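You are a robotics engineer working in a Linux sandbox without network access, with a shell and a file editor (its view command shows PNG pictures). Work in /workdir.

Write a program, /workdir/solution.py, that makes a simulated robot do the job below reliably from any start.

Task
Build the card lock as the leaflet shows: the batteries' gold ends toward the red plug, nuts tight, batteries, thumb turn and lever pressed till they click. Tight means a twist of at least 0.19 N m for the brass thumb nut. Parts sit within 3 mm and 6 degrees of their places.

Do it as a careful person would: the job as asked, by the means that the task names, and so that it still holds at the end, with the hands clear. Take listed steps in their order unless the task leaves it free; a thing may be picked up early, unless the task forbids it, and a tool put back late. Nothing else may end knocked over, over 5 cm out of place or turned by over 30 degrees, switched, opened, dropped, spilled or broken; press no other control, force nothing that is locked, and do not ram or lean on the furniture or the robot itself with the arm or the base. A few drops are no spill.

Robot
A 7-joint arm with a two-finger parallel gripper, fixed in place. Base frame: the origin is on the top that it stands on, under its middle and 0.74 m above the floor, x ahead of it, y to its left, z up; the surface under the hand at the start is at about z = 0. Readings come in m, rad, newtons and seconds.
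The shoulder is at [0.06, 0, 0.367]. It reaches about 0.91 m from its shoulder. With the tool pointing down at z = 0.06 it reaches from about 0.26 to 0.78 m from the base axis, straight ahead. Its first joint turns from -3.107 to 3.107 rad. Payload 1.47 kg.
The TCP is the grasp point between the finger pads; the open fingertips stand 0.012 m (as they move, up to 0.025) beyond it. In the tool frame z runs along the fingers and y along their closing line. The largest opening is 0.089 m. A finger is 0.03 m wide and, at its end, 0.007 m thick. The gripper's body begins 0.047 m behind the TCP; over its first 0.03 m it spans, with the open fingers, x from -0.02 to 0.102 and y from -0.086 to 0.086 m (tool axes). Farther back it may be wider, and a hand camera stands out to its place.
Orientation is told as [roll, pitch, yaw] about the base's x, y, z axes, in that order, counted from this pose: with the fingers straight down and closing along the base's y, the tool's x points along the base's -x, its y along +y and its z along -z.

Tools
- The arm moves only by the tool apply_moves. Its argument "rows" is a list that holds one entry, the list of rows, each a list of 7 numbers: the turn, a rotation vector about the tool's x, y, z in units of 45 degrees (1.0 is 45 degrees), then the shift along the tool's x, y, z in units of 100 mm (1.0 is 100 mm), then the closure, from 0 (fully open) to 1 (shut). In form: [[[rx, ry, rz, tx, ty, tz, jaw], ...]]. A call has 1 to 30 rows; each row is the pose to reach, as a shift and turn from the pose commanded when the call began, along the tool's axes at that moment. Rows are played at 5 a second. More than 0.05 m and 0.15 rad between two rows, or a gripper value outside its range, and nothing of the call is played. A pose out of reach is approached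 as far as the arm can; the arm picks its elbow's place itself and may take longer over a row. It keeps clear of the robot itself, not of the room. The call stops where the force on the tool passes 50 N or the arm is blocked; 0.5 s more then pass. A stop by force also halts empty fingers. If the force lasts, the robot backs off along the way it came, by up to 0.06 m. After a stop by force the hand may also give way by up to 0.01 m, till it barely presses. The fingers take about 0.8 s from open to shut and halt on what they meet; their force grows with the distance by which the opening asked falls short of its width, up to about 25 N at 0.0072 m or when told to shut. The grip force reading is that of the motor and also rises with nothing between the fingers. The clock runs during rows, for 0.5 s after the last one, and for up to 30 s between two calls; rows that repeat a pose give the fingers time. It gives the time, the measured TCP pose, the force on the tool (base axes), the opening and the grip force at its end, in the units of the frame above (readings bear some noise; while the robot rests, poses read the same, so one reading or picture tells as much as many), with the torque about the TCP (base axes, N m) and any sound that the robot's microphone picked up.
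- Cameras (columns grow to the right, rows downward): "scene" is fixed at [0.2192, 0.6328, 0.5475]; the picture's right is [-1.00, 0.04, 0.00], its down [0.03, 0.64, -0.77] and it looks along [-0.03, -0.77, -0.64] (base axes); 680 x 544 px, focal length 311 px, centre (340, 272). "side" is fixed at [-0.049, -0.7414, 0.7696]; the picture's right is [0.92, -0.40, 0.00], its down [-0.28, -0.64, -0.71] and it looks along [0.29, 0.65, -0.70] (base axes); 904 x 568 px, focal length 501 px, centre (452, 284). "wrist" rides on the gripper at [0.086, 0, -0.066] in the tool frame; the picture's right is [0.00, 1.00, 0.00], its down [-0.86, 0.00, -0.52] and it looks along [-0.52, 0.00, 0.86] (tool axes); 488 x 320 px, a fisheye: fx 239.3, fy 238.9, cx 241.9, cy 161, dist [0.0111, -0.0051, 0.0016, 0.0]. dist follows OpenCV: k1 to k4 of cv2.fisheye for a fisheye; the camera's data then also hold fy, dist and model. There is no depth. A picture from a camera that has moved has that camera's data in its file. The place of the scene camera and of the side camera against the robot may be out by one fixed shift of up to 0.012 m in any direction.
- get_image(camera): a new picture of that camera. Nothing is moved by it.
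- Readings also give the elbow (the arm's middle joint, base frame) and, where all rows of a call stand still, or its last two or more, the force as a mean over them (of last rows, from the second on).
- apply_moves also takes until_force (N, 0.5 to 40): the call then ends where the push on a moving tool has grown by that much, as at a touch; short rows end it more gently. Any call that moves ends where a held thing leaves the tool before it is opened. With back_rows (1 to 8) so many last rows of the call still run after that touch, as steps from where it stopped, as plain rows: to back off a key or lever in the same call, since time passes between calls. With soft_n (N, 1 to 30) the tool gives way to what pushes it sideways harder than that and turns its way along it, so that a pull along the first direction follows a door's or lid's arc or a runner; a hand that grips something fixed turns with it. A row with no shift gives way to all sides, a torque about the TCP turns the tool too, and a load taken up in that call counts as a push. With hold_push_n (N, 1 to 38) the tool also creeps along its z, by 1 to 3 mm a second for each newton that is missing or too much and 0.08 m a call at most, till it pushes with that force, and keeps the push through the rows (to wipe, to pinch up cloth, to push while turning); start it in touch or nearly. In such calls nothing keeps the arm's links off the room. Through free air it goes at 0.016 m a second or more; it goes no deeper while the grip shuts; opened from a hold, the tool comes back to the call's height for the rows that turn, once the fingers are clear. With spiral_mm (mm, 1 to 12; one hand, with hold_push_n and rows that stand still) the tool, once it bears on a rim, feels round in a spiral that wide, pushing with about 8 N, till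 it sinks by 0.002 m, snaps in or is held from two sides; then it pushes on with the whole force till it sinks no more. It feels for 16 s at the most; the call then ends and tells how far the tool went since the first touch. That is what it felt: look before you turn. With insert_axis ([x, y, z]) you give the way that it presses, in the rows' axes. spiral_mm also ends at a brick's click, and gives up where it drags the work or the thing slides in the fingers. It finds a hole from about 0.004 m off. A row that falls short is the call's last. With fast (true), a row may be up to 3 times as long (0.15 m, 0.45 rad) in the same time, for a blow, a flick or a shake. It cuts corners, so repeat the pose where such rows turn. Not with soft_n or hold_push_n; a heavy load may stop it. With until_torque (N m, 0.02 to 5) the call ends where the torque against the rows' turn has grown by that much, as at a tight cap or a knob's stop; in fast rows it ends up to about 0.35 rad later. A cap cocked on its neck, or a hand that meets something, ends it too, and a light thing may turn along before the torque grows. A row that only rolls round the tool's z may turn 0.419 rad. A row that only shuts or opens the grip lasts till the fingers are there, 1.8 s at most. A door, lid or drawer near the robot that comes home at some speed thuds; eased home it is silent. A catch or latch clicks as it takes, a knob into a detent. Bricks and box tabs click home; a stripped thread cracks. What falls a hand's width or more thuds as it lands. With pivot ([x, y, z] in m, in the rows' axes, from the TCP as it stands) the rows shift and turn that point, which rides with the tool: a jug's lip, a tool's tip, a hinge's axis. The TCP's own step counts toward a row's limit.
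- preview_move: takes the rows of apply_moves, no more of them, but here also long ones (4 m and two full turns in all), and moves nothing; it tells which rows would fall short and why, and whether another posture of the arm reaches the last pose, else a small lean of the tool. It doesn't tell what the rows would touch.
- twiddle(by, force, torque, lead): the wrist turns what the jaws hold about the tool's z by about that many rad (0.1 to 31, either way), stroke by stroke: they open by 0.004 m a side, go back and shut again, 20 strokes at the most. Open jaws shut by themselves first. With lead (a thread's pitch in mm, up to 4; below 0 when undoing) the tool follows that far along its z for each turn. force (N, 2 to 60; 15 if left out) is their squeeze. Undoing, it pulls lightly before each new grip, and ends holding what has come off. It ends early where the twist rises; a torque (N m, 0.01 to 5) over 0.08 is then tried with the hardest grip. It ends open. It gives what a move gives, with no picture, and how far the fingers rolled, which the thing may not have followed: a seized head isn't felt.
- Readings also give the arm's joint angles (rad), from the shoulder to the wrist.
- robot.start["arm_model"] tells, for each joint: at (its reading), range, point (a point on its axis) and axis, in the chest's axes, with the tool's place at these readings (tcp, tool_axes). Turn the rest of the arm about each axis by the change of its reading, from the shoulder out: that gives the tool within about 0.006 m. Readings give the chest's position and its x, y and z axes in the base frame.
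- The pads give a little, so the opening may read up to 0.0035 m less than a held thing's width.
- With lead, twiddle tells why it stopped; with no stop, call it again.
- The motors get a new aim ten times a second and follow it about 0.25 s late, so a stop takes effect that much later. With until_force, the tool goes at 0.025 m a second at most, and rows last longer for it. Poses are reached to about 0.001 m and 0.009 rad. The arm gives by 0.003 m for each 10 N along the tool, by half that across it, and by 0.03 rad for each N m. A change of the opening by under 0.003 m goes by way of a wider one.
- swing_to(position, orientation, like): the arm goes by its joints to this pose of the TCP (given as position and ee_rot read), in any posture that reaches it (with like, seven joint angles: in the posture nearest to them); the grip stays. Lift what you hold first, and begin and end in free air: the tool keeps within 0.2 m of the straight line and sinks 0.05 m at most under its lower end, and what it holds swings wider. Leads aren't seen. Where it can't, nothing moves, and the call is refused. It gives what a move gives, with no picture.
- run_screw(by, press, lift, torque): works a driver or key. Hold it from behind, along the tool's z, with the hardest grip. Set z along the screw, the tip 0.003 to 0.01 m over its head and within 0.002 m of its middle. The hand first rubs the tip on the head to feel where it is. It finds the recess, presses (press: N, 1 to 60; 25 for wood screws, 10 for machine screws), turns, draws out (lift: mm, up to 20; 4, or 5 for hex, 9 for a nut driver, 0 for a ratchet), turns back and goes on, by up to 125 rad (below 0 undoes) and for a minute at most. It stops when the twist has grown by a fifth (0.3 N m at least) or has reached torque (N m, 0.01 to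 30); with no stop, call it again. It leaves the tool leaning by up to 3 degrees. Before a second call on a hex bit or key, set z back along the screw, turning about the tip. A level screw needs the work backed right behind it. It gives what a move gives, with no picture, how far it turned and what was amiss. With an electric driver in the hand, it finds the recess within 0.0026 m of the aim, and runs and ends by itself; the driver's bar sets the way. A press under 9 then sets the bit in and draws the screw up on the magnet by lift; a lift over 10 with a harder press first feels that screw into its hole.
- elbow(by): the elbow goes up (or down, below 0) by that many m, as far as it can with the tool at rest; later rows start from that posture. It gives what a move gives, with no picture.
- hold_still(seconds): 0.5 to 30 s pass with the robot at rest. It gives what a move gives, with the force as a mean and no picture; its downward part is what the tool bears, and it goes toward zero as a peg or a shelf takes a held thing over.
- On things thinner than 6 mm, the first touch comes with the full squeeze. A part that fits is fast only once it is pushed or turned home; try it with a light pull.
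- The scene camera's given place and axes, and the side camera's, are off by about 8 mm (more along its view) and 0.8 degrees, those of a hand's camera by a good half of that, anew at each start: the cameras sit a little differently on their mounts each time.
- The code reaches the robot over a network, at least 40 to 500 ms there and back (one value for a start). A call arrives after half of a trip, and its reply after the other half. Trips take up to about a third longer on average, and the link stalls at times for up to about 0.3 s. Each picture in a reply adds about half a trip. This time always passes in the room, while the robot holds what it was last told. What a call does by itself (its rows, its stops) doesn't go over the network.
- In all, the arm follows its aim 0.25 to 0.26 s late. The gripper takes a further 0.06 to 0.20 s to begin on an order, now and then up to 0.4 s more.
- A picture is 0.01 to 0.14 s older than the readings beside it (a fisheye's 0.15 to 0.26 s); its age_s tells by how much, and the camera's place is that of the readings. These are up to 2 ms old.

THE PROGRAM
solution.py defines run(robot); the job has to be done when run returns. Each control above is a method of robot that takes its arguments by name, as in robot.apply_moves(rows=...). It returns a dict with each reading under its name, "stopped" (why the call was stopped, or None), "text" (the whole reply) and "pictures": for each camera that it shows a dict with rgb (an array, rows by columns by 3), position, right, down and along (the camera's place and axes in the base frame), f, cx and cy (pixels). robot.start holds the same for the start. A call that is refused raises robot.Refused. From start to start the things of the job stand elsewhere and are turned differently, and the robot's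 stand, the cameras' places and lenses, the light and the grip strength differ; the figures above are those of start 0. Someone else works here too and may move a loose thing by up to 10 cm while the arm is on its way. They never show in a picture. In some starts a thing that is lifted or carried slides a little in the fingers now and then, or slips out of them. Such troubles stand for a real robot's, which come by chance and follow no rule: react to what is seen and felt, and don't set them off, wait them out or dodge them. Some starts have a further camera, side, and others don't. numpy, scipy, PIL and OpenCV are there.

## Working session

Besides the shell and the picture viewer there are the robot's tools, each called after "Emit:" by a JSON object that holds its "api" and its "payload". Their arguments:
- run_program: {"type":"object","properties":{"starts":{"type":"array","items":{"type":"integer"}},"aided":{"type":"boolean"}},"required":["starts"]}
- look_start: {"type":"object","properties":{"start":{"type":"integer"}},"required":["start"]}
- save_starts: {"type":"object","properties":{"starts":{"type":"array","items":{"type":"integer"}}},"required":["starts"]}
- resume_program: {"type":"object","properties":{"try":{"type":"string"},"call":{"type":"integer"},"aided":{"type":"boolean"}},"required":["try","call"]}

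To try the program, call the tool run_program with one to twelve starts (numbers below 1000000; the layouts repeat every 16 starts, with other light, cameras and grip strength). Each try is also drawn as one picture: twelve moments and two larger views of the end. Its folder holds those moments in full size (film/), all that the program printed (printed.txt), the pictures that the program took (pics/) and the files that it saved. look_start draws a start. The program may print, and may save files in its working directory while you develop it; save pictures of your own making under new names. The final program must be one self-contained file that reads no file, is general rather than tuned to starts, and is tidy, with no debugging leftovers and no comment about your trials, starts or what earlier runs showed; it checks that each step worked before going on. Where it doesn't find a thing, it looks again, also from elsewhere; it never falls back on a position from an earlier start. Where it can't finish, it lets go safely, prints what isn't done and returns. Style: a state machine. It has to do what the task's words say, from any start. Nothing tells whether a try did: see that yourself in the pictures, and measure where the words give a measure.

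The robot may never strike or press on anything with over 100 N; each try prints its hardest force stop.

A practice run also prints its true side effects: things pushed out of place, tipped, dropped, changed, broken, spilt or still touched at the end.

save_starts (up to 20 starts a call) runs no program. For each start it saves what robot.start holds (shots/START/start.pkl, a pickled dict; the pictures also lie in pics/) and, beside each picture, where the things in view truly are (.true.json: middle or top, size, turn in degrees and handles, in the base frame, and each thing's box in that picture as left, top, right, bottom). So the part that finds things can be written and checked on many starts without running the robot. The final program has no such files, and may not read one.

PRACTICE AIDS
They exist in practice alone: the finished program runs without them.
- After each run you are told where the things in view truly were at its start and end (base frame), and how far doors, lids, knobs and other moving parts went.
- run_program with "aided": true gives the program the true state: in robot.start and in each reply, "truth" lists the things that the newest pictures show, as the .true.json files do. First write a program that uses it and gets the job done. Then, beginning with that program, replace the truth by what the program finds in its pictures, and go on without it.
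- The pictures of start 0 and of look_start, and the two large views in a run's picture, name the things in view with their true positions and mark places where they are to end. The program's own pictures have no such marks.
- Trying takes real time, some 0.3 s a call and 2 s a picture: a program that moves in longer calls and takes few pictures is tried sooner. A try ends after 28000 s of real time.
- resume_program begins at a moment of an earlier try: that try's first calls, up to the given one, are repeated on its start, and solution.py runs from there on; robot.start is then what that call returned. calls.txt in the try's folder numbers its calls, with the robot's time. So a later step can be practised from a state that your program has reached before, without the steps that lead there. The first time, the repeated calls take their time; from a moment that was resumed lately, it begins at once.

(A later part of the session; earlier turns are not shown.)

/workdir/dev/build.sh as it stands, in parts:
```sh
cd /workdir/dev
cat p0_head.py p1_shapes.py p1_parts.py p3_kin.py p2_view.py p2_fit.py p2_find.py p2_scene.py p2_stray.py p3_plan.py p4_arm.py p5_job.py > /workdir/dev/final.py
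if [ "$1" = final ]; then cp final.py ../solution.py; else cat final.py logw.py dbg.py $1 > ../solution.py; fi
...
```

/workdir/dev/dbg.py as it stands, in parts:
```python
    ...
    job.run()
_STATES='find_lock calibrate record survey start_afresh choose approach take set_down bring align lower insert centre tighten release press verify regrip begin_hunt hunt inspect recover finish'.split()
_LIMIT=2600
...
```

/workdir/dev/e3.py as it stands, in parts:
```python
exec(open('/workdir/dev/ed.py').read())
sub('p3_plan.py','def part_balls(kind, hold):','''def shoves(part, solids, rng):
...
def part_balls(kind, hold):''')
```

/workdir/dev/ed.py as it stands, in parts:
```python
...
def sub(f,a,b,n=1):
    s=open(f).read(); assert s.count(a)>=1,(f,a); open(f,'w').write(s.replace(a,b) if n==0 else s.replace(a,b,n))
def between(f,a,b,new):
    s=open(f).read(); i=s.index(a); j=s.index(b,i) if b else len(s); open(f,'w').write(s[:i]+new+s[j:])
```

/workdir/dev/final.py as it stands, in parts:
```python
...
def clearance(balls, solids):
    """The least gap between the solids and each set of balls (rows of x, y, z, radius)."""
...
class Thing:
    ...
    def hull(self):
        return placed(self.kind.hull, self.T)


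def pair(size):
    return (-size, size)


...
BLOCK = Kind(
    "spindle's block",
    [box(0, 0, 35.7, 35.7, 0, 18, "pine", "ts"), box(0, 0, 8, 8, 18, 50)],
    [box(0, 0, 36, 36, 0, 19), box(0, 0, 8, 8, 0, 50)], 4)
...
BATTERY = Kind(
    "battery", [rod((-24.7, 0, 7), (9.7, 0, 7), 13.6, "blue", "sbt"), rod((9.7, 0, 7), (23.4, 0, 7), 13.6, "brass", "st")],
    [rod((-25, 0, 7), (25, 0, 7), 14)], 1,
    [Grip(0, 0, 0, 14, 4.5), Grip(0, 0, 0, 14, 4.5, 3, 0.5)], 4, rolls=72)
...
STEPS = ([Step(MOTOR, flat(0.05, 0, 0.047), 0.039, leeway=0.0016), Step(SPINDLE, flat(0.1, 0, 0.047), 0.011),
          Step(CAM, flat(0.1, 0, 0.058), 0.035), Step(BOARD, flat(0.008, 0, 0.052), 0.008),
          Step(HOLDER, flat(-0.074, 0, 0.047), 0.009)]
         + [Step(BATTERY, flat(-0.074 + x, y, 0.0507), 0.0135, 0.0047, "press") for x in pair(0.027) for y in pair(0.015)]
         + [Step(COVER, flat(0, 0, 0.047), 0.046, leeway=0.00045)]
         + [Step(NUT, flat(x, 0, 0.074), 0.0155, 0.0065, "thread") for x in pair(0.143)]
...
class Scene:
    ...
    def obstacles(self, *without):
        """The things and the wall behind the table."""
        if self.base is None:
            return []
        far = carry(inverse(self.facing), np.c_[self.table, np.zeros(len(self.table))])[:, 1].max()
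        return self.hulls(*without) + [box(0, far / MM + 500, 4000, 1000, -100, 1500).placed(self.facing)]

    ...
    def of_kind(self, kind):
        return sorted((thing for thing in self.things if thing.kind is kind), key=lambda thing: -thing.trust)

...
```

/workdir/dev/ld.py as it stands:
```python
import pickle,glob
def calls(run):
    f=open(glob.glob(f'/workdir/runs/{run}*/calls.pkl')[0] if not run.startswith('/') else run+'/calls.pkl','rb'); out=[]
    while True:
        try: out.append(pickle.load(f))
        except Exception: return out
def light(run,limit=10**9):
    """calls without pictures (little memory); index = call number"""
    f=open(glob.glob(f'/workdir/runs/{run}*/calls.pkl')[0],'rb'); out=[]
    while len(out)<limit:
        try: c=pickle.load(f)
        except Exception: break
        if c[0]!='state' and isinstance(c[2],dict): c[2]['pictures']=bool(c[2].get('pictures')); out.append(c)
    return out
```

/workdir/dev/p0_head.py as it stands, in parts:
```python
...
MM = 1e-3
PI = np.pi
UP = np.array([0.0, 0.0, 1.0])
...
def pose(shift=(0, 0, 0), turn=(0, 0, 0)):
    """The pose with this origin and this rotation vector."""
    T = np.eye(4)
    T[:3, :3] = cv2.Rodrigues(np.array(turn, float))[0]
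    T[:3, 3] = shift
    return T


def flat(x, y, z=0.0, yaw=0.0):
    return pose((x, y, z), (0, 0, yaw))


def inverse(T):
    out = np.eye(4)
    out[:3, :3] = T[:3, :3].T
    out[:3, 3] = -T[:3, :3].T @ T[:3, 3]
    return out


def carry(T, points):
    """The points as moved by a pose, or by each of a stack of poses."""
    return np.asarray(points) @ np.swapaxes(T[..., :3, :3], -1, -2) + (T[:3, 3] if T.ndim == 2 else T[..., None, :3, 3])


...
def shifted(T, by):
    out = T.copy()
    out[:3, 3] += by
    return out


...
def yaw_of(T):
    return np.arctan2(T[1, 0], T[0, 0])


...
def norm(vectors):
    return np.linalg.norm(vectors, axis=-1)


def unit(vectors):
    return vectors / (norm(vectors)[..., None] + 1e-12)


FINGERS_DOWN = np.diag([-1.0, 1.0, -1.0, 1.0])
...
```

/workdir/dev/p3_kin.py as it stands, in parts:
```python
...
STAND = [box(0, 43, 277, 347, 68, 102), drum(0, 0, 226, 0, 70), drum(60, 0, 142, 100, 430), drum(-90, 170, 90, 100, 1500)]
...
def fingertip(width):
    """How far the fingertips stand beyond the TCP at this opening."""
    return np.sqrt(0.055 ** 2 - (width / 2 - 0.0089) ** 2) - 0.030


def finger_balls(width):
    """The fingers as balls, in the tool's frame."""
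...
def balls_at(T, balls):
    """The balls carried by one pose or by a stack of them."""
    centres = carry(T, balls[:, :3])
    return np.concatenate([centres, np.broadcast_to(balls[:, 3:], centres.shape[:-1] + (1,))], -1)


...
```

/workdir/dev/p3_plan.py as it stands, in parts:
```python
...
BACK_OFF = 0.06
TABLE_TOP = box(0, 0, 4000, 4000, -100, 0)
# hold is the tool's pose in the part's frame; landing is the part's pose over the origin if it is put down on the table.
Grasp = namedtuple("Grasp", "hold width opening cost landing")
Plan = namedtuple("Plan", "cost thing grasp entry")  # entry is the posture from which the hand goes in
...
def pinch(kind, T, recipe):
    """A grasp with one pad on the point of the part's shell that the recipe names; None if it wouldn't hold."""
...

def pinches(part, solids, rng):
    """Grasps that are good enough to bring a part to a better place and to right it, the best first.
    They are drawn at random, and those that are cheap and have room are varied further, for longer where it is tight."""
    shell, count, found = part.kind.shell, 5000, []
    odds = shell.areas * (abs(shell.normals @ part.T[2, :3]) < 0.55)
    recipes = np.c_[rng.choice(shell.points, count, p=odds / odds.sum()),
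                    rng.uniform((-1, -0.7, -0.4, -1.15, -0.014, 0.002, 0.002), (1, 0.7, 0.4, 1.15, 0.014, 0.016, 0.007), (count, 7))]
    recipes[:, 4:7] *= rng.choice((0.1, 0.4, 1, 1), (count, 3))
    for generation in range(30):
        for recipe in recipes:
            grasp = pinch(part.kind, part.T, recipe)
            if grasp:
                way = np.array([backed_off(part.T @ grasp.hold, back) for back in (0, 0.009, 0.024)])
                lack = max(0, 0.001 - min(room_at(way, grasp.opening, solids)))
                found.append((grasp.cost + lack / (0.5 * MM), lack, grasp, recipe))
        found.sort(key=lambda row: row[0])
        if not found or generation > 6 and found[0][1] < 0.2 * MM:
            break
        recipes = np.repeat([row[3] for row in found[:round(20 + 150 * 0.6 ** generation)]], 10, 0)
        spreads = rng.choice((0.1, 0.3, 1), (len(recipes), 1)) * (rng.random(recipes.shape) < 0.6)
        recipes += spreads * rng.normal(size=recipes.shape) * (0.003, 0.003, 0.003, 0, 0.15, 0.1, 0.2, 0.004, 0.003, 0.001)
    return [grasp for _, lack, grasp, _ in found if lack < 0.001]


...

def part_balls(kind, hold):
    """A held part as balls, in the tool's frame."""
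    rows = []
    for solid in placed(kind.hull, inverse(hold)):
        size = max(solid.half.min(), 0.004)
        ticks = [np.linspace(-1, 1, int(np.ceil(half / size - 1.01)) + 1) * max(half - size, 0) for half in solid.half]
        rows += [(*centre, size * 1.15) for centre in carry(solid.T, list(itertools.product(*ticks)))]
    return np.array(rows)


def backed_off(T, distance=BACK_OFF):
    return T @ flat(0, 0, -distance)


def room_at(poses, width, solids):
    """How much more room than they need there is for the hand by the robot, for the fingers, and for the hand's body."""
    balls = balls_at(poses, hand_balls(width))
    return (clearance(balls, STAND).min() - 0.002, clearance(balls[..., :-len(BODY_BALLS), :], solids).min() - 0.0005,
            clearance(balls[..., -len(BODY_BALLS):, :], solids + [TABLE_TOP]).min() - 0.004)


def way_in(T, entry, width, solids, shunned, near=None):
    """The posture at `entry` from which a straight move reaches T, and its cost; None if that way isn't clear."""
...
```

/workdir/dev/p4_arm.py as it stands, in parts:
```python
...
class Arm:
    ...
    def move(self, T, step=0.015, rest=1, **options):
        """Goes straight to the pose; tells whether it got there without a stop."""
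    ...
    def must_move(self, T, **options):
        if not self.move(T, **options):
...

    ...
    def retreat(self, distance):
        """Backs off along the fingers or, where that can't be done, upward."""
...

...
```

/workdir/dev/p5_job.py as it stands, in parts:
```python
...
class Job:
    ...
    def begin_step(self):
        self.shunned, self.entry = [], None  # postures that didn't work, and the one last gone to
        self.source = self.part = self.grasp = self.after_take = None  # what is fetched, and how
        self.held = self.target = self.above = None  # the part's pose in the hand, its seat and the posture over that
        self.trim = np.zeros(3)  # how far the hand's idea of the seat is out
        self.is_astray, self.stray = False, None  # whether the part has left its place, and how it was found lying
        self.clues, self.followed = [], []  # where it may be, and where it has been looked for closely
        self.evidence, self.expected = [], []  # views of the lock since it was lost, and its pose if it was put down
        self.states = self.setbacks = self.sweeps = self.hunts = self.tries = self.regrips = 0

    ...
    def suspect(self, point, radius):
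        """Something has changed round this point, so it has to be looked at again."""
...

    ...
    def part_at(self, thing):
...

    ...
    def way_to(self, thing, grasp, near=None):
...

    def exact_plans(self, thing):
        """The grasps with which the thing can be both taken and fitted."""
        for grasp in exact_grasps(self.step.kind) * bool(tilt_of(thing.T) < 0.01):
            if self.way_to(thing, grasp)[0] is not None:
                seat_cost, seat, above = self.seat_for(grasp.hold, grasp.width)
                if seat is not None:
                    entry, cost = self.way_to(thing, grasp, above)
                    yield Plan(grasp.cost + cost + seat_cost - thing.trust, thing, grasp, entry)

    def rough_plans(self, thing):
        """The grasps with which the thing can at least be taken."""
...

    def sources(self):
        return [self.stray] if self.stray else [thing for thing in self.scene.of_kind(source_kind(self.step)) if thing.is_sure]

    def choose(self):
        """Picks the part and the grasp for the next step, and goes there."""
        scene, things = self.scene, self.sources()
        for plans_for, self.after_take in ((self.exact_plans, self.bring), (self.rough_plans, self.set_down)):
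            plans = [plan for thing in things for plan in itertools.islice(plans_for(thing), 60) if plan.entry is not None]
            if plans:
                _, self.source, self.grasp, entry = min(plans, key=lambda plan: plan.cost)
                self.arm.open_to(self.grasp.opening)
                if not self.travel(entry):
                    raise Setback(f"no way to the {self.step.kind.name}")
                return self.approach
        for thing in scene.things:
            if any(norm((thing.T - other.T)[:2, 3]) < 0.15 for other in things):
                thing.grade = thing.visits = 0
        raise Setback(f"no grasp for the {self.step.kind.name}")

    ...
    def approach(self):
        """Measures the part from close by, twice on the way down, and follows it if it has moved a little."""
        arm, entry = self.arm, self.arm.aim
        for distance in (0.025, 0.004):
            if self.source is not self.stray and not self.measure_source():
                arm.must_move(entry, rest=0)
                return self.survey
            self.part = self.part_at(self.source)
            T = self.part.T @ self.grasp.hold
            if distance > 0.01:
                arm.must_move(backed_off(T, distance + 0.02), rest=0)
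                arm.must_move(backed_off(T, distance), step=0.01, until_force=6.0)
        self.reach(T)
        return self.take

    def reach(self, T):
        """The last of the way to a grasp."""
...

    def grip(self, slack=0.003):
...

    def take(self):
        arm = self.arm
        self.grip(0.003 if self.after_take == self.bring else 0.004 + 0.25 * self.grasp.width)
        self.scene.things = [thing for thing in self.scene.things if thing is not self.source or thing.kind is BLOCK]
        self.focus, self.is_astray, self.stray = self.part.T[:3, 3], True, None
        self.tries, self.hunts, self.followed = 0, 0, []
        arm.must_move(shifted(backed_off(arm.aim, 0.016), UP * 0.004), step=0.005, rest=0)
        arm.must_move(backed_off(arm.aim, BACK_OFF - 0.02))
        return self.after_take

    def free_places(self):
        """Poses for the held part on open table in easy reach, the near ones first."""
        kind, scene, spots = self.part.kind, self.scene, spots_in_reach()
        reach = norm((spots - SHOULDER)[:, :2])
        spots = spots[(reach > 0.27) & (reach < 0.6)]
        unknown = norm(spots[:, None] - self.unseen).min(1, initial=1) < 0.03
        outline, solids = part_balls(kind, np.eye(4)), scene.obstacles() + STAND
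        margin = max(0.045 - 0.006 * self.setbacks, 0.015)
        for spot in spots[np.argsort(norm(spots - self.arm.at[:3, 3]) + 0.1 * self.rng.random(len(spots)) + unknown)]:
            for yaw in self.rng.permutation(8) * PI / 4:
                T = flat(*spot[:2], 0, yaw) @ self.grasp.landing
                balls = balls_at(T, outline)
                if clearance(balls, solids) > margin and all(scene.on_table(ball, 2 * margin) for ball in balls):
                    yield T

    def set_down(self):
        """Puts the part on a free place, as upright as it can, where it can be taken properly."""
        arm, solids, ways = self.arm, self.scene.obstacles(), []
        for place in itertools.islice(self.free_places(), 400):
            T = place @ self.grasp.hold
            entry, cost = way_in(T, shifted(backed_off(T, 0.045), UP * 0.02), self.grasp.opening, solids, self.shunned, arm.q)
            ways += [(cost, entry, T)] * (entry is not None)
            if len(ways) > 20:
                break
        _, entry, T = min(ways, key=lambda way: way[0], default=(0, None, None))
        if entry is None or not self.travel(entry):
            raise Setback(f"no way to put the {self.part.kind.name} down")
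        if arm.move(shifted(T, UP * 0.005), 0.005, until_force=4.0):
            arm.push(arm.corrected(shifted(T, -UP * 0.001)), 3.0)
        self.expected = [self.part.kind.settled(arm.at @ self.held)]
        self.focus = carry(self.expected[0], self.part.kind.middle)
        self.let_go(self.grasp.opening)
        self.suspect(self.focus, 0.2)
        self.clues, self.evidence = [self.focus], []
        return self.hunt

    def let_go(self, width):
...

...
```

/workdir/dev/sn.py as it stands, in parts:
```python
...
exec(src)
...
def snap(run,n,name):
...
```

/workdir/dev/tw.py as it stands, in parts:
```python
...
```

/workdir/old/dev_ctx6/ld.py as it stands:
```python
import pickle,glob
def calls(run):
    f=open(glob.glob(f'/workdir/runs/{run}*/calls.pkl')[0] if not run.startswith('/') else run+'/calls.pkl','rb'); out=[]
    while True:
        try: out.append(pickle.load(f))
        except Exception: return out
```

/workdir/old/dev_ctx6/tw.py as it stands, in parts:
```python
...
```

```bash
cd /workdir/dev; cat > t108.py <<'E'
exec(open('/workdir/dev/t71.py').read())
job=snap('033_start114',448,'choose'); th=job.scene.of_kind(BATTERY)[0]; part=job.part_at(th); print(np.degrees(yaw_of(part.T)),part.T[:3,3],job.scene.base.T[:2,3],np.degrees(yaw_of(job.scene.base.T)))
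solids=job.scene.obstacles(th)
for t in job.scene.things: print(t.kind.name,t.T[:3,3]*1e3,np.degrees(yaw_of(t.T)).round())
balls, middle = part_balls(part.kind, inverse(part.T)), carry(part.T, part.kind.middle)
print(balls*1e3)
hand = np.array([(0, 0, 0.03, 0.02), (0, 0, 0.085, 0.045), (0, 0, 0.15, 0.08)]) + (*middle, 0)
for heading in np.arange(36) * PI / 18:
    steps = np.arange(13)[:, None, None] * (0.01 * np.cos(heading), 0.01 * np.sin(heading), 0, 0)
    room = clearance(balls + steps, solids + STAND)
    g=clearance(hand + steps, solids + STAND)
    print(round(np.degrees(heading)),(room*1e3).round()[::2],(g*1e3).round()[::2])
E
timeout 400 python3 t108.py
```

```text
-124.70118875440834 [ 0.15 -0.06  0.  ] [ 0.23 -0.2 ] -90.01442221858586
cover [ 383.42 -197.04    0.  ] -92.0
tray [306.17  90.31   0.  ] 90.0
spindle's block [ 185.35 -460.05    0.  ] 0.0
thumb turn [ 132.15 -361.02    0.  ] 75.0
nut [221.45 257.54   0.  ] -0.0
nut [ 363.48 -500.06    0.  ] -0.0
battery [151.17 -57.     0.  ] -125.0
lever [ 419.76 -560.75    0.  ] -100.0
motor unit [ 425.46 -580.82    0.  ] -78.0
[[161.42 -42.2    7.     8.05]
 [154.59 -52.06   7.     8.05]
 [147.76 -61.93   7.     8.05]
 [140.93 -71.79   7.     8.05]]
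0 [  7. -13. -15. -15. -15. -15. -15.] [-43. -26. -28. -33. -41. -28. -25.]
10 [  7. -13. -15. -15. -15. -15. -15.] [-43. -28. -28. -29. -33. -28. -27.]
20 [  7. -12. -15. -15. -15. -15. -15.] [-43. -30. -28. -28. -28. -23. -16.]
30 [  7. -11. -15. -15. -15. -10.  -4.] [-43. -33. -28. -27. -17.  -7.   3.]
40 [  7.  -9. -14. -15.  -8.  -7.  -7.] [-43. -36. -26. -18.  -6.   7.  15.]
50 [  7.  -6.  -9. -12.  -1.  -2.   7.] [-43. -39. -31. -21.  -8.   6.  21.]
60 [ 7. -3. -5. -3.  9. 14. 21.] [-43. -42. -38. -30. -19.  -7.   7.]
70 [ 7. -0.  1.  7. 17. 32. 38.] [-43. -46. -44. -39. -31. -20.  -8.]
80 [ 7.  3.  8. 17. 26. 39. 47.] [-43. -49. -51. -49. -44. -35. -23.]
90 [ 7.  7. 15. 20. 20. 23. 28.] [-43. -53. -58. -60. -57. -50. -40.]
100 [ 7. 10. 17. 10.  6.  5.  8.] [-43. -56. -65. -70. -71. -66. -58.]
110 [  7.  13.  11.   0.  -7. -12. -13.] [-43. -58. -71. -80. -85. -83. -76.]
120 [  7.  17.   5.  -8. -15. -15. -15.] [ -43.  -61.  -76.  -90.  -98. -100.  -95.]
130 [  7.  19.   1. -15. -15. -15. -15.] [ -43.  -62.  -80.  -97. -111. -118. -113.]
140 [  7.  18.  -2. -15. -15. -15. -15.] [ -43.  -63.  -83. -102. -121. -135. -131.]
150 [  7.  17.  -3. -15. -15. -15. -15.] [ -43.  -63.  -83. -103. -123. -137. -137.]
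160 [  7.  17.  -2. -15. -15. -15. -15.] [ -43.  -63.  -82. -101. -117. -128. -124.]
170 [  7.  18.  -1. -15. -15. -15. -15.] [ -43.  -62.  -79.  -94. -106. -111. -106.]
180 [  7.  20.   3. -14. -15. -15. -15.] [-43. -60. -74. -86. -93. -93. -87.]
190 [  7.  22.   7.  -7. -15. -15. -15.] [-43. -57. -69. -76. -79. -76. -69.]
200 [  7.  24.  13.   1. -10. -15. -15.] [-43. -54. -62. -66. -65. -60. -55.]
210 [ 7. 24. 19. 10.  2. -2. -4.] [-43. -51. -55. -56. -55. -55. -55.]
220 [ 7. 22. 25. 20. 16. 15. 17.] [-43. -48. -55. -55. -55. -54. -41.]
230 [ 7. 19. 32. 30. 30. 32. 37.] [-43. -45. -55. -55. -55. -42. -27.]
240 [ 7. 17. 27. 37. 44. 49. 55.] [-43. -42. -52. -55. -49. -32. -17.]
250 [ 7. 13. 20. 27. 34. 41. 48.] [-43. -39. -46. -53. -43. -25. -12.]
260 [ 7. 10. 13. 17. 20. 24. 27.] [-43. -36. -39. -43. -40. -20.  -9.]
270 [7. 7. 7. 6. 6. 6. 6.] [-43. -32. -32. -32. -31. -18.  -7.]
280 [  7.   3.  -0.  -4.  -7. -11. -14.] [-43. -29. -25. -22. -19. -13. -16.]
290 [  7.  -0.  -7. -14. -15. -15. -15.] [-43. -27. -19. -16. -23. -28. -28.]
300 [  7.  -3. -13. -15. -15. -15. -15.] [-43. -25. -16. -25. -28. -28. -28.]
310 [  7.  -6. -15. -15. -15. -15. -15.] [-43. -24. -21. -28. -28. -28. -28.]
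320 [  7.  -9. -15. -15. -15. -15. -15.] [-43. -24. -26. -28. -28. -28. -28.]
330 [  7. -11. -15. -15. -15. -15. -15.] [-43. -23. -28. -28. -28. -28. -28.]
340 [  7. -12. -15. -15. -15. -15. -15.] [-43. -24. -28. -28. -28. -28. -28.]
350 [  7. -13. -15. -15. -15. -15. -15.] [-43. -25. -28. -29. -33. -28. -27.]
```

```bash
cd /workdir/dev; cat > t108.py <<'E'
exec(open('/workdir/dev/t71.py').read())
from scipy.optimize import differential_evolution
job=snap('033_start114',448,'choose'); th=job.scene.of_kind(BATTERY)[0]; part=job.part_at(th)
solids=job.scene.obstacles(th); middle=carry(part.T, part.kind.middle); fingers=finger_balls(0)
def mk(p,heading):
    yaw,rx,ry,aside,back,h=p
    T=flat(*middle[:2],0,heading)@flat(-back,aside,0,yaw)@pose(turn=(rx,ry,0))@FINGERS_DOWN@flat(0,0,-fingertip(0))
    return shifted(T,UP*(h-(carry(T,fingers[:,:3])[:,2]-fingers[:,3]).min()))
for hd,L in ((270,0.1),(80,0.1),(90,0.06),(260,0.1),(70,0.08)):
    heading=np.radians(hd); path=L*np.array([np.cos(heading),np.sin(heading),0])
    def f(p):
        T=mk(p,heading)
        way=np.array([backed_off(T,b) for b in (0,0.012,0.03,0.06)])
        r1=min(room_at(np.array([shifted(T,s*path) for s in np.linspace(0,1,6)]+list(way)),0,solids))
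        r2=clearance(balls_at(way,fingers).reshape(-1,4),part.hull())-0.001
        return -min(r1,r2)
    r=differential_evolution(f,[(-PI,PI),(-1,1),(-1,1),(-0.01,0.01),(0.02,0.05),(0.002,0.007)],maxiter=40,popsize=10,seed=0,polish=False)
    T=mk(r.x,heading)
    print(hd,-r.fun*1e3,np.degrees(r.x[:3]),r.x[3:]*1e3,T[:3,2],T[:3,0],np.array(room_at(np.array([shifted(T,s*path) for s in np.linspace(0,1,6)]),0,solids))*1e3, way_in(T,backed_off(T),0,solids,[])[1])
E
timeout 550 python3 t108.py
```

```text
270 0.4551919264930027 [-86.74 -17.6   -9.71] [-0.7  32.46  6.95] [-0.18  0.29 -0.94] [ 0.98  0.08 -0.17] [0.46 0.65 0.8 ] 3.187802036146833
80 -2.561430243076193 [107.29  10.47 -22.19] [ 3.99 20.9   6.94] [-0.35 -0.22 -0.91] [ 0.92  0.08 -0.38] [-0.82 -2.46 -2.41] inf
90 0.9342499803026896 [-100.02   29.51   24.82] [ 9.38 48.72  6.07] [-0.31  0.54 -0.78] [-0.91  0.05  0.4 ] [0.93 1.83 9.29] 1.2983459183662076
260 -4.642554636611488 [-87.42  -7.69 -14.26] [-0.53 30.39  6.12] [-0.23  0.16 -0.96] [ 0.96 -0.11 -0.25] [-4.64 -4.19 -2.7 ] inf
70 -5.358848527792679 [116.34  12.94 -22.29] [ 6.12 24.36  6.79] [-0.35 -0.26 -0.9 ] [ 0.92  0.06 -0.38] [-4.97 -5.36 -4.97] inf
```

```bash
cd /workdir/dev; cat ed.py; cat drops.py; cat build.sh; cat > /tmp/e1.py <<'E'
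exec(open('/workdir/dev/ed.py').read())
between('p3_plan.py','def pinches(part','def part_balls(','''def evolve(judge, recipes, spreads, rng):
    """Grasps that have room, the best first. The judge makes of a recipe a grasp and the room that it has to spare.
    The recipes that are cheap and have room are varied further, for longer where it is tight."""
    found = []
    for generation in range(30):
        for recipe, (grasp, room) in zip(recipes, map(judge, recipes)):
            if grasp:
                found.append((grasp.cost + max(0, 0.001 - room) / (0.5 * MM), room, grasp, recipe))
        found.sort(key=lambda row: row[0])
        if not found or generation > 6 and found[0][1] > 0.8 * MM:
            break
        recipes = np.repeat([row[3] for row in found[:round(20 + 150 * 0.6 ** generation)]], 10, 0)
        shares = rng.choice((0.1, 0.3, 1), (len(recipes), 1)) * (rng.random(recipes.shape) < 0.6)
        recipes += shares * rng.normal(size=recipes.shape) * spreads
    return [grasp for _, room, grasp, _ in found if room > 0]


def pinches(part, solids, rng):
    """Grasps that are good enough to bring a part to a better place and to right it."""
    def judge(recipe):
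        grasp = pinch(part.kind, part.T, recipe)
        way = grasp and np.array([backed_off(part.T @ grasp.hold, back) for back in (0, 0.009, 0.024)])
        return grasp, grasp and min(room_at(way, grasp.opening, solids))

    shell, count = part.kind.shell, 5000
    odds = shell.areas * (abs(shell.normals @ part.T[2, :3]) < 0.55)
    most = np.array([1, 0.7, 0.4, 1.15, 0.014])
    recipes = np.c_[rng.choice(shell.points, count, p=odds / odds.sum()),
                    rng.uniform((*-most, 0.002, 0.002), (*most, 0.016, 0.007), (count, 7))]
    recipes[:, 4:7] *= rng.choice((0.1, 0.4, 1, 1), (count, 3))
    return evolve(judge, recipes, (0.003, 0.003, 0.003, 0, 0.15, 0.1, 0.2, 0.004, 0.003, 0.001), rng)


def shoves(part, solids, rng):
    """Places for the shut fingertips from which they can shove a part to where there is more room for the hand."""
    def judge(recipe):
        (turn, pitch, roll, aside, behind, height), path = recipe[1:], paths[int(recipe[0])]
        T = flat(*middle[:2], 0, np.arctan2(path[1], path[0])) @ flat(-behind, aside, 0, turn)
        T = T @ pose(turn=(roll, pitch, 0)) @ FINGERS_DOWN @ flat(0, 0, -fingertip(0))
        T = shifted(T, UP * (floor + 0.0035 + np.clip(height, 0.002, 0.006) - carry(T, fingers[:, :3])[:, 2].min()))
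        way = np.array([backed_off(T, back) for back in (0, 0.012, 0.03, BACK_OFF)])
        room = min(clearance(balls_at(way, fingers), part.hull()).min() - 0.001,
                   *room_at(np.vstack([way, [shifted(T, share * path) for share in np.arange(1, 7) / 6]]), 0, solids))
        cost = (0.5 * np.hypot(pitch, roll) + 5 * np.cos(turn) ** 2 + 100 * abs(aside) + 30 * abs(behind)
                - gains[int(recipe[0])])
        return Grasp(inverse(part.T) @ T, 0, 0, cost, pose(path)), room

    middle, fingers = carry(part.T, part.kind.middle), finger_balls(0)
    floor, balls = carry(part.T, part.kind.corners)[:, 2].min(), part_balls(part.kind, inverse(part.T))
    hand = np.array([(0, 0, 0.03, 0.02), (0, 0, 0.085, 0.045), (0, 0, 0.15, 0.08)]) + (*middle, 0)
    steps = np.array([[flat(0, 0, 0, heading) @ flat(length, 0) for length in np.arange(15) * 0.01]
                      for heading in np.arange(72) * PI / 36])[..., None, :, 3] * (1, 1, 1, 0)
    free = np.minimum.accumulate(clearance(balls + steps, solids + STAND), 1)
    worth = 100 * clearance(hand + steps, solids + STAND).clip(max=0.03) - 5 * norm(steps[:, :, 0])
    gains = np.where(free < min(free[0, 0] - 0.002, 0.003), 0, worth - worth[0, 0])
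    paths, gains = steps[gains > 0.5][:, 0, :3], gains[gains > 0.5]
    if not len(paths):
        return []
    recipes = rng.normal((0, 0, 0, 0, 0, part.kind.radius, 0.004), (0, 0.2, 0.3, 0.3, 0.005, 0.01, 0.002), (3000, 7))
    recipes[:, 0] = rng.choice(len(paths), len(recipes), p=gains / gains.sum())
    recipes[:, 1] += rng.choice(pair(PI / 2), len(recipes))
    return evolve(judge, recipes, (0, 0.1, 0.1, 0.1, 0.003, 0.004, 0.001), rng)


''')
E
python3 /tmp/e1.py; timeout 400 python3 t107.py
```

```text
import os; os.chdir('/workdir/dev')
def sub(f,a,b,n=1):
    s=open(f).read(); assert s.count(a)>=1,(f,a); open(f,'w').write(s.replace(a,b) if n==0 else s.replace(a,b,n))
def between(f,a,b,new):
    s=open(f).read(); i=s.index(a); j=s.index(b,i) if b else len(s); open(f,'w').write(s[:i]+new+s[j:])

# dev only: takes each part in turn, lets it fall, and has the job recover it up to the point of carrying it to its seat
def _HOOK(job,robot,name,st={}):
    arm=job.arm
    if 'on' not in _ON: _ON['on']=[norm(np.array([[0.4, -0.387], [0.391, -0.493], [0.47, -0.57], [0.346, -0.439], [0.416, -0.519], [0.219, -0.444], [0.065, -0.35], [0.115, -0.292], [0.407, -0.636], [0.107, -0.546], [0.27, -0.488], [0.502, -0.218], [0.067, -0.578], [0.035, -0.273], [0.391, -0.156], [0.507, -0.424]])-t['centre'][:2]).argmin() in _HARNESS for t in robot.start['truth'] if t['name']=='lever handle']==[True]
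    if not _ON['on']: return
    globals()['_LIMIT']=1700
    if name=='choose' and not st:
        st['rng']=rng=np.random.default_rng(int(abs(job.scene.base.T[0,3])*1e7)%100000); order=[STEPS[i] for i in (0,1,2,3,4,5,9,10,12,13)]
        job.todo=[order[i] for i in rng.permutation(10)]; job.todo.sort(key=lambda s:{LEVER:0,SPINDLE:0,MOTOR:0,CAM:0,COVER:1}.get(s.kind,2)); st['dropped']=False; job.begin_step(); return job.survey
    if name=='finish' and len(job.todo)>1:
        _say('  GAVE UP',job.step.kind.name); print('gave up',job.step.kind.name); job.todo.pop(0); job.begin_step(); job.held=None; st['dropped']=False; return job.survey
    if name=='bring' and st['dropped']:
        _say('  RECOVERED',job.step.kind.name); print('recovered',job.step.kind.name)
        job.set_down(); job.scene.things.append(Thing(job.step.kind,flat(*(job.focus-0)[:2],0,yaw_of(arm.at@inverse(job.grasp.hold)))@flat(*-job.step.kind.middle[:2]),3.0,1.6))
        job.todo.pop(0); job.begin_step(); st['dropped']=False
        if not job.todo: return job.finish
        job.before=[(q,v) for q,v,_ in job.look_at_lock()]
        return job.survey
    if name=='bring':
        rng=st['rng']; kind=job.step.kind
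        for _ in range(200):
            over=rng.random()<0.4 and kind is not COVER
            p=carry(job.scene.base.T,(rng.uniform(-.17,.17),rng.uniform(-.05,.05),rng.uniform(.11,.14))) if over else carry(flat(.06,0,0,rng.uniform(-1.2,1.2)),(rng.uniform(.28,.55),0,rng.uniform(.07,.15)))
            if not job.scene.on_table(p,0.2): continue
            T=flat(*p,rng.uniform(-PI,PI))@pose(turn=np.r_[rng.normal(0,0.45 if kind is not COVER else .1,2),0])@FINGERS_DOWN
            sp=job.space()
            if clearance(balls_at(T,sp.balls),sp.solids)<0.024 or tilt_of(T@FINGERS_DOWN)>1.0: continue
            q,cost=sp.posture(T,arm.q,0.3,0.03)
            if cost<2 and job.travel(q): break
        st['dropped']=True; _say('  DROP',kind.name,(carry(inverse(job.scene.base.T),arm.at[:3,3])*1e3).round(),np.degrees(tilt_of(arm.at@FINGERS_DOWN)).round())
        arm.open_to(job.grasp.width+0.012); job.focus=arm.at[:3,3]
        raise Setback('dropped on purpose')
_HARNESS=(1,5,8,10,15)
_ON={}
cd /workdir/dev
cat p0_head.py p1_shapes.py p1_parts.py p3_kin.py p2_view.py p2_fit.py p2_find.py p2_scene.py p2_stray.py p3_plan.py p4_arm.py p5_job.py > /workdir/dev/final.py
if [ "$1" = final ]; then cp final.py ../solution.py; else cat final.py logw.py dbg.py $1 > ../solution.py; fi
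python3 -c "import ast;ast.parse(open('/workdir/solution.py').read())"
-124.70118875440834 [ 0.15 -0.06  0.  ] [ 0.23 -0.2 ] -90.01442221858586
277 57.53328227996826
-2.91 [  -0. -140.] [155.08 -31.59  32.48] [ -17.  -10. -175.] [-0.3   0.35 -0.5   2.73 -2.66 -0.49  1.8 ] 3.256553029726531
-2.89 [  -0. -140.] [154.88 -31.73  32.48] [ -17.  -10. -175.] [-0.3   0.35 -0.5   2.73 -2.66 -0.49  1.8 ] 3.2533095828229124
-2.89 [  -0. -140.] [154.88 -31.73  32.48] [ -17.  -10. -175.] [-0.3   0.35 -0.5   2.73 -2.66 -0.49  1.8 ] 3.2533095828229124
-2.88 [  -0. -140.] [155.2  -31.32  32.61] [ -16.  -10. -173.] [-0.18  0.35 -0.58  2.74 -2.64 -0.49  1.8 ] 3.189939628816048
-2.91 [  -0. -140.] [155.36 -31.29  32.62] [ -16.  -10. -174.] [-0.19  0.35 -0.58  2.73 -2.64 -0.49  1.8 ] 3.2025690058248504
-2.91 [  -0. -140.] [155.36 -31.29  32.62] [ -16.  -10. -174.] [-0.19  0.35 -0.58  2.73 -2.64 -0.49  1.8 ] 3.2025690058248504
-2.92 [  -0. -140.] [155.17 -31.44  32.48] [ -17.  -10. -175.] [-0.3   0.35 -0.5   2.73 -2.65 -0.49  1.8 ] 3.2654782576210524
-2.92 [  -0. -140.] [155.17 -31.44  32.48] [ -17.  -10. -175.] [-0.3   0.35 -0.5   2.73 -2.65 -0.49  1.8 ] 3.2654782576210524
-2.92 [  -0. -140.] [155.17 -31.44  32.48] [ -17.  -10. -175.] [-0.3   0.35 -0.5   2.73 -2.65 -0.49  1.8 ] 3.2654782576210524
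-2.89 [  -0. -140.] [154.91 -31.77  32.49] [ -17.  -10. -174.] [-0.29  0.35 -0.51  2.73 -2.66 -0.49  1.8 ] 3.258143192903854
-2.88 [  -0. -140.] [155.18 -31.37  32.62] [ -15.  -10. -173.] [-0.17  0.35 -0.58  2.74 -2.64 -0.49  1.8 ] 3.1870439177878005
-2.88 [  -0. -140.] [155.13 -31.41  32.61] [ -16.  -10. -173.] [-0.19  0.35 -0.57  2.73 -2.64 -0.49  1.8 ] 3.1948141020573853
```

```bash
cd /workdir/dev; cat > /tmp/e1.py <<'E'
exec(open('/workdir/dev/ed.py').read())
f='p5_job.py'
sub(f,'''    def sources(self):''','''    def shove_plans(self, thing):
        """The ways to shove a thing out of a place where it can't be taken."""
        for grasp in shoves(self.part_at(thing), self.scene.obstacles(thing), self.rng) * (thing.kind is not BLOCK):
            entry, cost = self.way_to(thing, grasp)
            if entry is not None:
                yield Plan(grasp.cost + cost, thing, grasp, entry)

    def sources(self):''')
sub(f,'''        for plans_for, self.after_take in ((self.exact_plans, self.bring), (self.rough_plans, self.set_down)):
            plans = [plan for thing in things for plan in itertools.islice(plans_for(thing), 60) if plan.entry is not None]
''','''        for plans_for, self.purpose in ((self.exact_plans, self.bring), (self.rough_plans, self.set_down),
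                                        (self.shove_plans, self.shove)):
            plans = [plan for thing in things for plan in itertools.islice(plans_for(thing), 60)]
''')
sub(f,'''                    entry, cost = self.way_to(thing, grasp, above)
                    yield Plan(grasp.cost + cost + seat_cost - thing.trust, thing, grasp, entry)
''','''                    entry, cost = self.way_to(thing, grasp, above)
                    if entry is not None:
                        yield Plan(grasp.cost + cost + seat_cost - thing.trust, thing, grasp, entry)
''')
sub(f,'''        self.reach(T)
        return self.take
''','''        self.reach(T)
        return self.shove if self.purpose == self.shove else self.take
''')
between(f,'    def take(self):','    def free_places(self):','''    def forget_source(self):
        self.scene.things = [thing for thing in self.scene.things if thing is not self.source or thing.kind is BLOCK]
        self.focus, self.is_astray, self.stray = self.part.T[:3, 3], True, None
        self.tries, self.hunts, self.followed = 0, 0, []

    def take(self):
        arm = self.arm
        self.grip(0.003 if self.purpose == self.bring else 0.004 + 0.25 * self.grasp.width)
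        self.forget_source()
        arm.must_move(shifted(backed_off(arm.aim, 0.016), UP * 0.004), step=0.005, rest=0)
        arm.must_move(backed_off(arm.aim, BACK_OFF - 0.02))
        return self.purpose

    def shove(self):
        """Slides the part along the table with the shut fingertips."""
        arm, start, path = self.arm, self.arm.at[:3, 3], self.grasp.landing[:3, 3]
        self.forget_source()
        with suppress(OutOfReach):
            arm.move(shifted(arm.aim, path), 0.005, until_force=8.0)
        place = carry(self.part.T, self.part.kind.middle) + arm.at[:3, 3] - start
        arm.move(shifted(arm.aim, -0.008 * unit(path)), 0.004, rest=0)
        arm.retreat(BACK_OFF)
        return self.seek_at(place)

    def seek_at(self, place):
        """The part has been left about here; how it has come to lie is yet to be seen."""
        self.suspect(place, 0.2)
        self.clues, self.evidence = [place], []
        return self.hunt

''')
sub(f,'''        self.focus = carry(self.expected[0], self.part.kind.middle)
        self.let_go(self.grasp.opening)
        self.suspect(self.focus, 0.2)
        self.clues, self.evidence = [self.focus], []
        return self.hunt
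''','''        self.let_go(self.grasp.opening)
        return self.seek_at(carry(self.expected[0], self.part.kind.middle))
''')
sub(f,'self.grasp = self.after_take = None  # what is fetched, and how','self.grasp = self.purpose = None  # what is fetched, how and what for')
sub('dbg.py','after_take','purpose',0)
sub('dbg.py','approach take set_down','approach take shove set_down')
sub('p3_plan.py','''# hold is the tool's pose in the part's frame; landing is the part's pose over the origin if it is put down on the table.''','''# hold is the tool's pose in the part's frame; landing is the part's pose over the origin if it is put down on the table
# or, for a shove, the shift that it is to make.''')
E
python3 /tmp/e1.py; grep -n after_take *.py | head
cat > first.py <<'E'

# dev only: begins with the part that is hardest to get at
def _HOOK(job,robot,name,st={}):
    globals()['_LIMIT']=1100
    if name=='choose' and not st:
        st['on']=1; b=min(job.scene.of_kind(BATTERY),key=lambda t:norm(t.T[:2,3]-(0.06,0)))
        st['others']=[t for t in job.scene.of_kind(BATTERY) if t is not b]
        job.todo=[STEPS[5]]; job.begin_step()
        src=job.sources; job.sources=lambda:[t for t in src() if all(norm(t.T[:2,3]-o.T[:2,3])>0.02 for o in st['others'])]
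    if name=='bring':
        print('got it'); job.set_down(); job.todo=[]; return job.finish
E
bash build.sh first.py; python3 lint.py | head -20
```

```text
final.py:1531:        self.source = self.part = self.grasp = self.after_take = None  # what is fetched, and how
final.py:1773:        for plans_for, self.after_take in ((self.exact_plans, self.bring), (self.rough_plans, self.set_down)):
final.py:1829:        self.grip(0.003 if self.after_take == self.bring else 0.004 + 0.25 * self.grasp.width)
final.py:1835:        return self.after_take
unused local spread in outline
unused local z in outline
unused local bulge in finger_balls
unused local spans in stations
unused local count in map_table
unused local turns in find_leaflet
unused local height in best
unused local end in genexpr
unused local heading in shoves
unused local size in part_balls
unused local scene in survey
unused local plans_for in choose
unused local slack in align
unused globals []
attrs never read []
attrs never set ['MARGIN', 'Refused', 'TRAVEL', 'binary_erosion', 'default_rng', 'equations', 'findall', 'get_image', 'label', 'maximum_filter', 'start']
long lines 56 max 144 lines 2195
```

Emit:
{"api": "run_program", "payload": {"starts": [130,135], "aided": true}}

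```text
start 130: the program ran to its end; ended at 204 s after 99 calls; force stops 0; side effects: none; picture: runs/034_start130/film.png
truly, at the start (base frame, m): square spindle middle [0.186, -0.46, 0.027], turned -90.0 degrees; brass cam middle [0.168, -0.547, 0.006], turned 172.0 degrees; motor unit middle [0.104, -0.462, 0.009], turned 103.0 degrees; reader board middle [0.069, 0.245, 0.007], turned 142.0 degrees; battery holder middle [0.179, 0.079, 0.009], turned -92.0 degrees; lock cover middle [0.383, -0.198, 0.014], turned -92.0 degrees; blue battery middle [0.226, 0.112, 0.007], turned 125.0 degrees; blue battery middle [0.372, 0.003, 0.007], turned -157.0 degrees; blue battery middle [0.151, -0.058, 0.007], turned -126.0 degrees; blue battery middle [0.436, 0.107, 0.007], turned -61.0 degrees; brass thumb nut middle [0.222, 0.257, 0.007], turned -37.0 degrees; brass thumb nut middle [0.363, -0.5, 0.007], turned -143.0 degrees; thumb turn middle [0.133, -0.361, 0.014], turned 74.0 degrees; lever handle middle [0.47, -0.57, 0.02], turned -100.0 degrees; leaflet middle [0.538, -0.215, 0.133], turned -90.0 degrees
truly, at the end (base frame, m): square spindle middle [0.186, -0.46, 0.027], turned -90.0 degrees; brass cam middle [0.168, -0.547, 0.006], turned 172.0 degrees; motor unit middle [0.104, -0.462, 0.009], turned 103.0 degrees; reader board middle [0.069, 0.245, 0.007], turned 142.0 degrees; battery holder middle [0.179, 0.079, 0.009], turned -92.0 degrees; lock cover middle [0.383, -0.198, 0.014], turned -92.0 degrees; blue battery middle [0.226, 0.112, 0.007], turned 125.0 degrees; blue battery middle [0.372, 0.003, 0.007], turned -157.0 degrees; blue battery middle [0.151, -0.058, 0.007], turned -126.0 degrees; blue battery middle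 [0.436, 0.107, 0.007], turned -61.0 degrees; brass thumb nut middle [0.222, 0.257, 0.007], turned -37.0 degrees; brass thumb nut middle [0.363, -0.5, 0.007], turned -143.0 degrees; thumb turn middle [0.133, -0.361, 0.014], turned 74.0 degrees; lever handle middle [0.47, -0.57, 0.02], turned -100.0 degrees; leaflet middle [0.538, -0.215, 0.133], turned -90.0 degrees
Setback: a pose was out of reach
Setback: no grasp for the battery
Setback: no grasp for the battery
Setback: no grasp for the battery
Setback: no grasp for the battery
Setback: no grasp for the battery
Setback: no grasp for the battery
Setback: no grasp for the battery
Setback: no grasp for the battery
Setback: no grasp for the battery
Setback: no grasp for the battery
Setback: no grasp for the battery
Setback: no grasp for the battery
Setback: no grasp for the battery
Setback: no grasp for the battery
Setback: no grasp for the battery
Setback: no grasp for the battery
Not done: battery not fitted

start 135: the program ran to its end; ended at 256 s after 125 calls; force stops 0; side effects: none; picture: runs/034_start135/film.png
truly, at the start (base frame, m): square spindle middle [0.236, -0.46, 0.027], turned -90.0 degrees; brass cam middle [0.294, -0.563, 0.006], turned 25.0 degrees; motor unit middle [0.162, -0.543, 0.009], turned -13.0 degrees; reader board middle [0.471, 0.183, 0.007], turned -163.0 degrees; battery holder middle [0.221, 0.315, 0.009], turned 97.0 degrees; lock cover middle [0.397, -0.238, 0.014], turned 95.0 degrees; blue battery middle [0.44, 0.112, 0.007], turned 158.0 degrees; blue battery middle [0.407, -0.036, 0.007], turned 130.0 degrees; blue battery middle [0.172, -0.006, 0.007], turned 58.0 degrees; blue battery middle [0.399, -0.006, 0.007], turned 1.0 degrees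; brass thumb nut middle [0.533, 0.077, 0.007], turned 61.0 degrees; brass thumb nut middle [0.329, -0.665, 0.007], turned 18.0 degrees; thumb turn middle [0.127, -0.615, 0.014], turned 137.0 degrees; lever handle middle [0.115, -0.292, 0.02], turned 178.0 degrees; leaflet middle [0.572, -0.278, 0.133], turned -94.0 degrees
truly, at the end (base frame, m): square spindle middle [0.236, -0.46, 0.027], turned -90.0 degrees; brass cam middle [0.294, -0.563, 0.006], turned 25.0 degrees; motor unit middle [0.162, -0.543, 0.009], turned -13.0 degrees; reader board middle [0.471, 0.183, 0.007], turned -163.0 degrees; battery holder middle [0.221, 0.315, 0.009], turned 97.0 degrees; lock cover middle [0.397, -0.238, 0.014], turned 95.0 degrees; blue battery middle [0.44, 0.112, 0.007], turned 158.0 degrees; blue battery middle [0.407, -0.036, 0.007], turned 130.0 degrees; blue battery middle [0.151, 0.01, 0.007], turned 78.0 degrees; blue battery middle [0.399, -0.006, 0.007], turned 1.0 degrees; brass thumb nut middle [0.533, 0.077, 0.007], turned 61.0 degrees; brass thumb nut middle [0.329, -0.665, 0.007], turned 18.0 degrees; thumb turn middle [0.127, -0.615, 0.014], turned 137.0 degrees; lever handle middle [0.115, -0.292, 0.02], turned 178.0 degrees; leaflet middle [0.572, -0.278, 0.133], turned -94.0 degrees
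Setback: the part slipped out of the fingers
Setback: no way to the battery
Setback: no grasp for the battery
Setback: no grasp for the battery
Setback: no grasp for the battery
Setback: no grasp for the battery
Setback: no grasp for the battery
Setback: no grasp for the battery
Setback: no grasp for the battery
Setback: no grasp for the battery
Setback: no grasp for the battery
Setback: no grasp for the battery
Setback: no grasp for the battery
Setback: no grasp for the battery
Setback: no grasp for the battery
Setback: no grasp for the battery
Setback: no grasp for the battery
Not done: battery not fitted
```

```bash
cd /workdir; head -c 3500 runs/034_start130/log.txt; echo ......; head -c 3500 runs/034_start135/log.txt; cat dev/t103.py dev/t90.py
```

```text
#0 find_lock motor unit t0 r0
#7 calibrate motor unit t8 r10
#26 record motor unit t41 r53
#35 survey motor unit t74 r70
#38 survey motor unit t77 r74
#41 survey motor unit t82 r80
#44 survey motor unit t86 r85
#47 survey motor unit t92 r90
#50 survey motor unit t97 r96
#54 survey motor unit t103 r100
#57 survey motor unit t108 r106
#60 survey motor unit t115 r112
#63 survey motor unit t120 r117
#67 survey motor unit t126 r122
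#71 survey motor unit t131 r127
#74 survey motor unit t136 r132
#78 survey motor unit t144 r138
#78 choose motor unit t144 r138
#83 approach battery t179 r177
    pinch w49 cost 4.0 lean [17. 17.] lands 0.0
    #90 t186 z49.7 F[ 0. -0.  1.] w58.8  {'out of reach, approached as far as the arm can': "row 2 (row 2: the arm would meet the robot's body; short by 0.005 m and 0.0 rad)"}
  SETBACK a pose was out of reach
#90 recover battery t186 r185
#92 survey battery t191 r187
#92 choose battery t191 r187
  SETBACK no grasp for the battery
#92 recover battery t191 r187
#94 survey battery t195 r190
#94 choose battery t195 r190
  SETBACK no grasp for the battery
#94 recover battery t195 r190
#96 survey battery t199 r193
#96 choose battery t199 r193
  SETBACK no grasp for the battery
#96 recover battery t199 r193
#97 survey battery t200 r193
#97 choose battery t200 r193
  SETBACK no grasp for the battery
#97 recover battery t200 r193
#98 survey battery t201 r194
#98 choose battery t201 r194
  SETBACK no grasp for the battery
#98 recover battery t201 r194
#98 survey battery t201 r194
#98 choose battery t201 r194
  SETBACK no grasp for the battery
#98 recover battery t201 r194
#98 survey battery t201 r194
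#98 choose battery t201 r194
  SETBACK no grasp for the battery
#98 recover battery t201 r194
#98 survey battery t201 r194
#98 choose battery t201 r194
  SETBACK no grasp for the battery
#98 recover battery t201 r194
#98 survey battery t201 r194
#98 choose battery t201 r194
  SETBACK no grasp for the battery
#98 recover battery t201 r194
#98 survey battery t201 r194
#98 choose battery t201 r194
  SETBACK no grasp for the battery
#98 recover battery t201 r194
#98 survey battery t201 r194
#98 choose battery t201 r194
  SETBACK no grasp for the battery
#98 recover battery t201 r194
#98 survey battery t201 r194
#98 choose battery t201 r194
  SETBACK no grasp for the battery
#98 recover battery t201 r194
#98 survey battery t201 r194
#98 choose battery t201 r194
  SETBACK no grasp for the battery
#98 recover battery t201 r194
#98 survey battery t201 r194
#98 choose battery t201 r194
  SETBACK no grasp for the battery
#98 recover battery t201 r194
#98 survey battery t201 r194
#98 choose battery t201 r194
  SETBACK no grasp for the battery
#98 recover battery t201 r194
#98 survey battery t201 r194
#98 choose battery t201 r194
  SETBACK no grasp for the battery
#98 finish battery t201 r194
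......
#0 find_lock motor unit t0 r0
#8 calibrate motor unit t9 r10
#27 record motor unit t44 r53
#36 survey motor unit t76 r69
#39 survey motor unit t80 r74
#43 survey motor unit t88 r80
#46 survey motor unit t94 r84
#49 survey motor unit t98 r88
#52 survey motor unit t102 r93
#55 survey motor unit t110 r99
#58 survey motor unit t116 r103
#62 survey motor unit t123 r108
#65 survey motor unit t128 r112
#68 survey motor unit t133 r115
#68 choose motor unit t133 r115
#71 approach battery t157 r141
    pinch w52 cost 2.5 lean [40. 40.] lands 0.0
#79 take battery t167 r148
    #81 t170 z35.0 F[ 0. -0. -0.] w0.0 stopped in row 3: the held thing left the tool; the commanded pose is now the measured one 
  SETBACK the part slipped out of the fingers
#81 recover battery t170 r151
#83 begin_hunt battery t175 r152
#95 hunt battery t194 r166
#95 inspect battery t194 r166
    found [0d v1661 e102 c0.87 d0.00] [-210. -124.    7.] n 3 next [90d v396 e-5 c0.40 d0.00] TRUE (156, array([ 1.1, -0.2, -0. ]))
#105 choose battery t208 r181
  SETBACK no way to the battery
#113 recover battery t244 r216
#115 survey battery t248 r218
#115 choose battery t248 r218
  SETBACK no grasp for the battery
#115 recover battery t248 r218
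#116 survey battery t249 r219
#116 choose battery t249 r219
  SETBACK no grasp for the battery
#116 recover battery t249 r219
#117 survey battery t251 r219
#117 choose battery t251 r219
  SETBACK no grasp for the battery
#117 recover battery t251 r219
#118 survey battery t252 r220
#118 choose battery t252 r220
  SETBACK no grasp for the battery
#118 recover battery t252 r220
#119 survey battery t254 r221
#119 choose battery t254 r221
  SETBACK no grasp for the battery
#119 recover battery t254 r221
#119 survey battery t254 r221
#119 choose battery t254 r221
  SETBACK no grasp for the battery
#119 recover battery t254 r221
#119 survey battery t254 r221
#119 choose battery t254 r221
  SETBACK no grasp for the battery
#119 recover battery t254 r221
#119 survey battery t254 r221
#119 choose battery t254 r221
  SETBACK no grasp for the battery
#119 recover battery t254 r221
#119 survey battery t254 r221
#119 choose battery t254 r221
  SETBACK no grasp for the battery
#119 recover battery t254 r221
#119 survey battery t254 r221
#119 choose battery t254 r221
  SETBACK no grasp for the battery
#119 recover battery t254 r221
#119 survey battery t254 r221
#119 choose battery t254 r221
  SETBACK no grasp for the battery
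#119 recover battery t254 r221
#119 survey battery t254 r221
#119 choose battery t254 r221
  SETBACK no grasp for the battery
#119 recover battery t254 r221
#119 survey battery t254 r221
#119 choose battery t254 r221
  SETBACK no grasp for the battery
#119 recover battery t254 r221
#119 survey battery t254 r221
#119 choose battery t254 r222
  SETBACK no grasp for the battery
#119 recover battery t254 r222
#119 survey battery t254 r222
#119 choose battery t254 r222
  SETBACK no grasp for the battery
#119 finish battery t254 r222
exec(open('/workdir/dev/ld.py').read())
import sys
C=light(sys.argv[1],int(sys.argv[3])+1)
for n in range(int(sys.argv[2]),int(sys.argv[3])+1):
    nm,kw,r,tag,_=C[n]; print(n,nm,tag,{k:(v if k!='rows' else (len(v[0]),[round(x,4) for x in v[0][-1]])) for k,v in kw.items()}); print('   ',r['text'].replace('\n',' | ')[:700] if len(sys.argv)>4 else (r.get('position'),r.get('ft_force'),r.get('stopped')))
exec(open('/workdir/dev/p0_head.py').read()); exec(open('/workdir/dev/ld.py').read())
import sys
np.set_printoptions(precision=1,suppress=True,linewidth=200)
run,name=sys.argv[1:3]; C=light(run)
for lo,hi in zip(*[iter(map(int,sys.argv[3:]))]*2):
    for n in range(lo,hi+1):
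        nm,kw,r,tag,_=C[n]
        if 'position' not in r: continue
        T=tool_pose(r); tr=[t for t in r.get('truth') or [] if name in t['name']]; t=min(tr,key=lambda t:norm(T[:3,3]-t['centre']),default=None)
        print(n,tag[0],nm[:5],T[:3,3]*1e3,'lean',np.degrees(tilt_of(T@FINGERS_DOWN)).round(),'w',round(r['grip_width']*1e3,1),np.array(r['ft_force']),t and (t['tilt'],np.array(t['foot_top_z'])*1e3,T[:3,:3].T@(t['centre']-T[:3,3])*1e3),r.get('heard',''))
    print()
```

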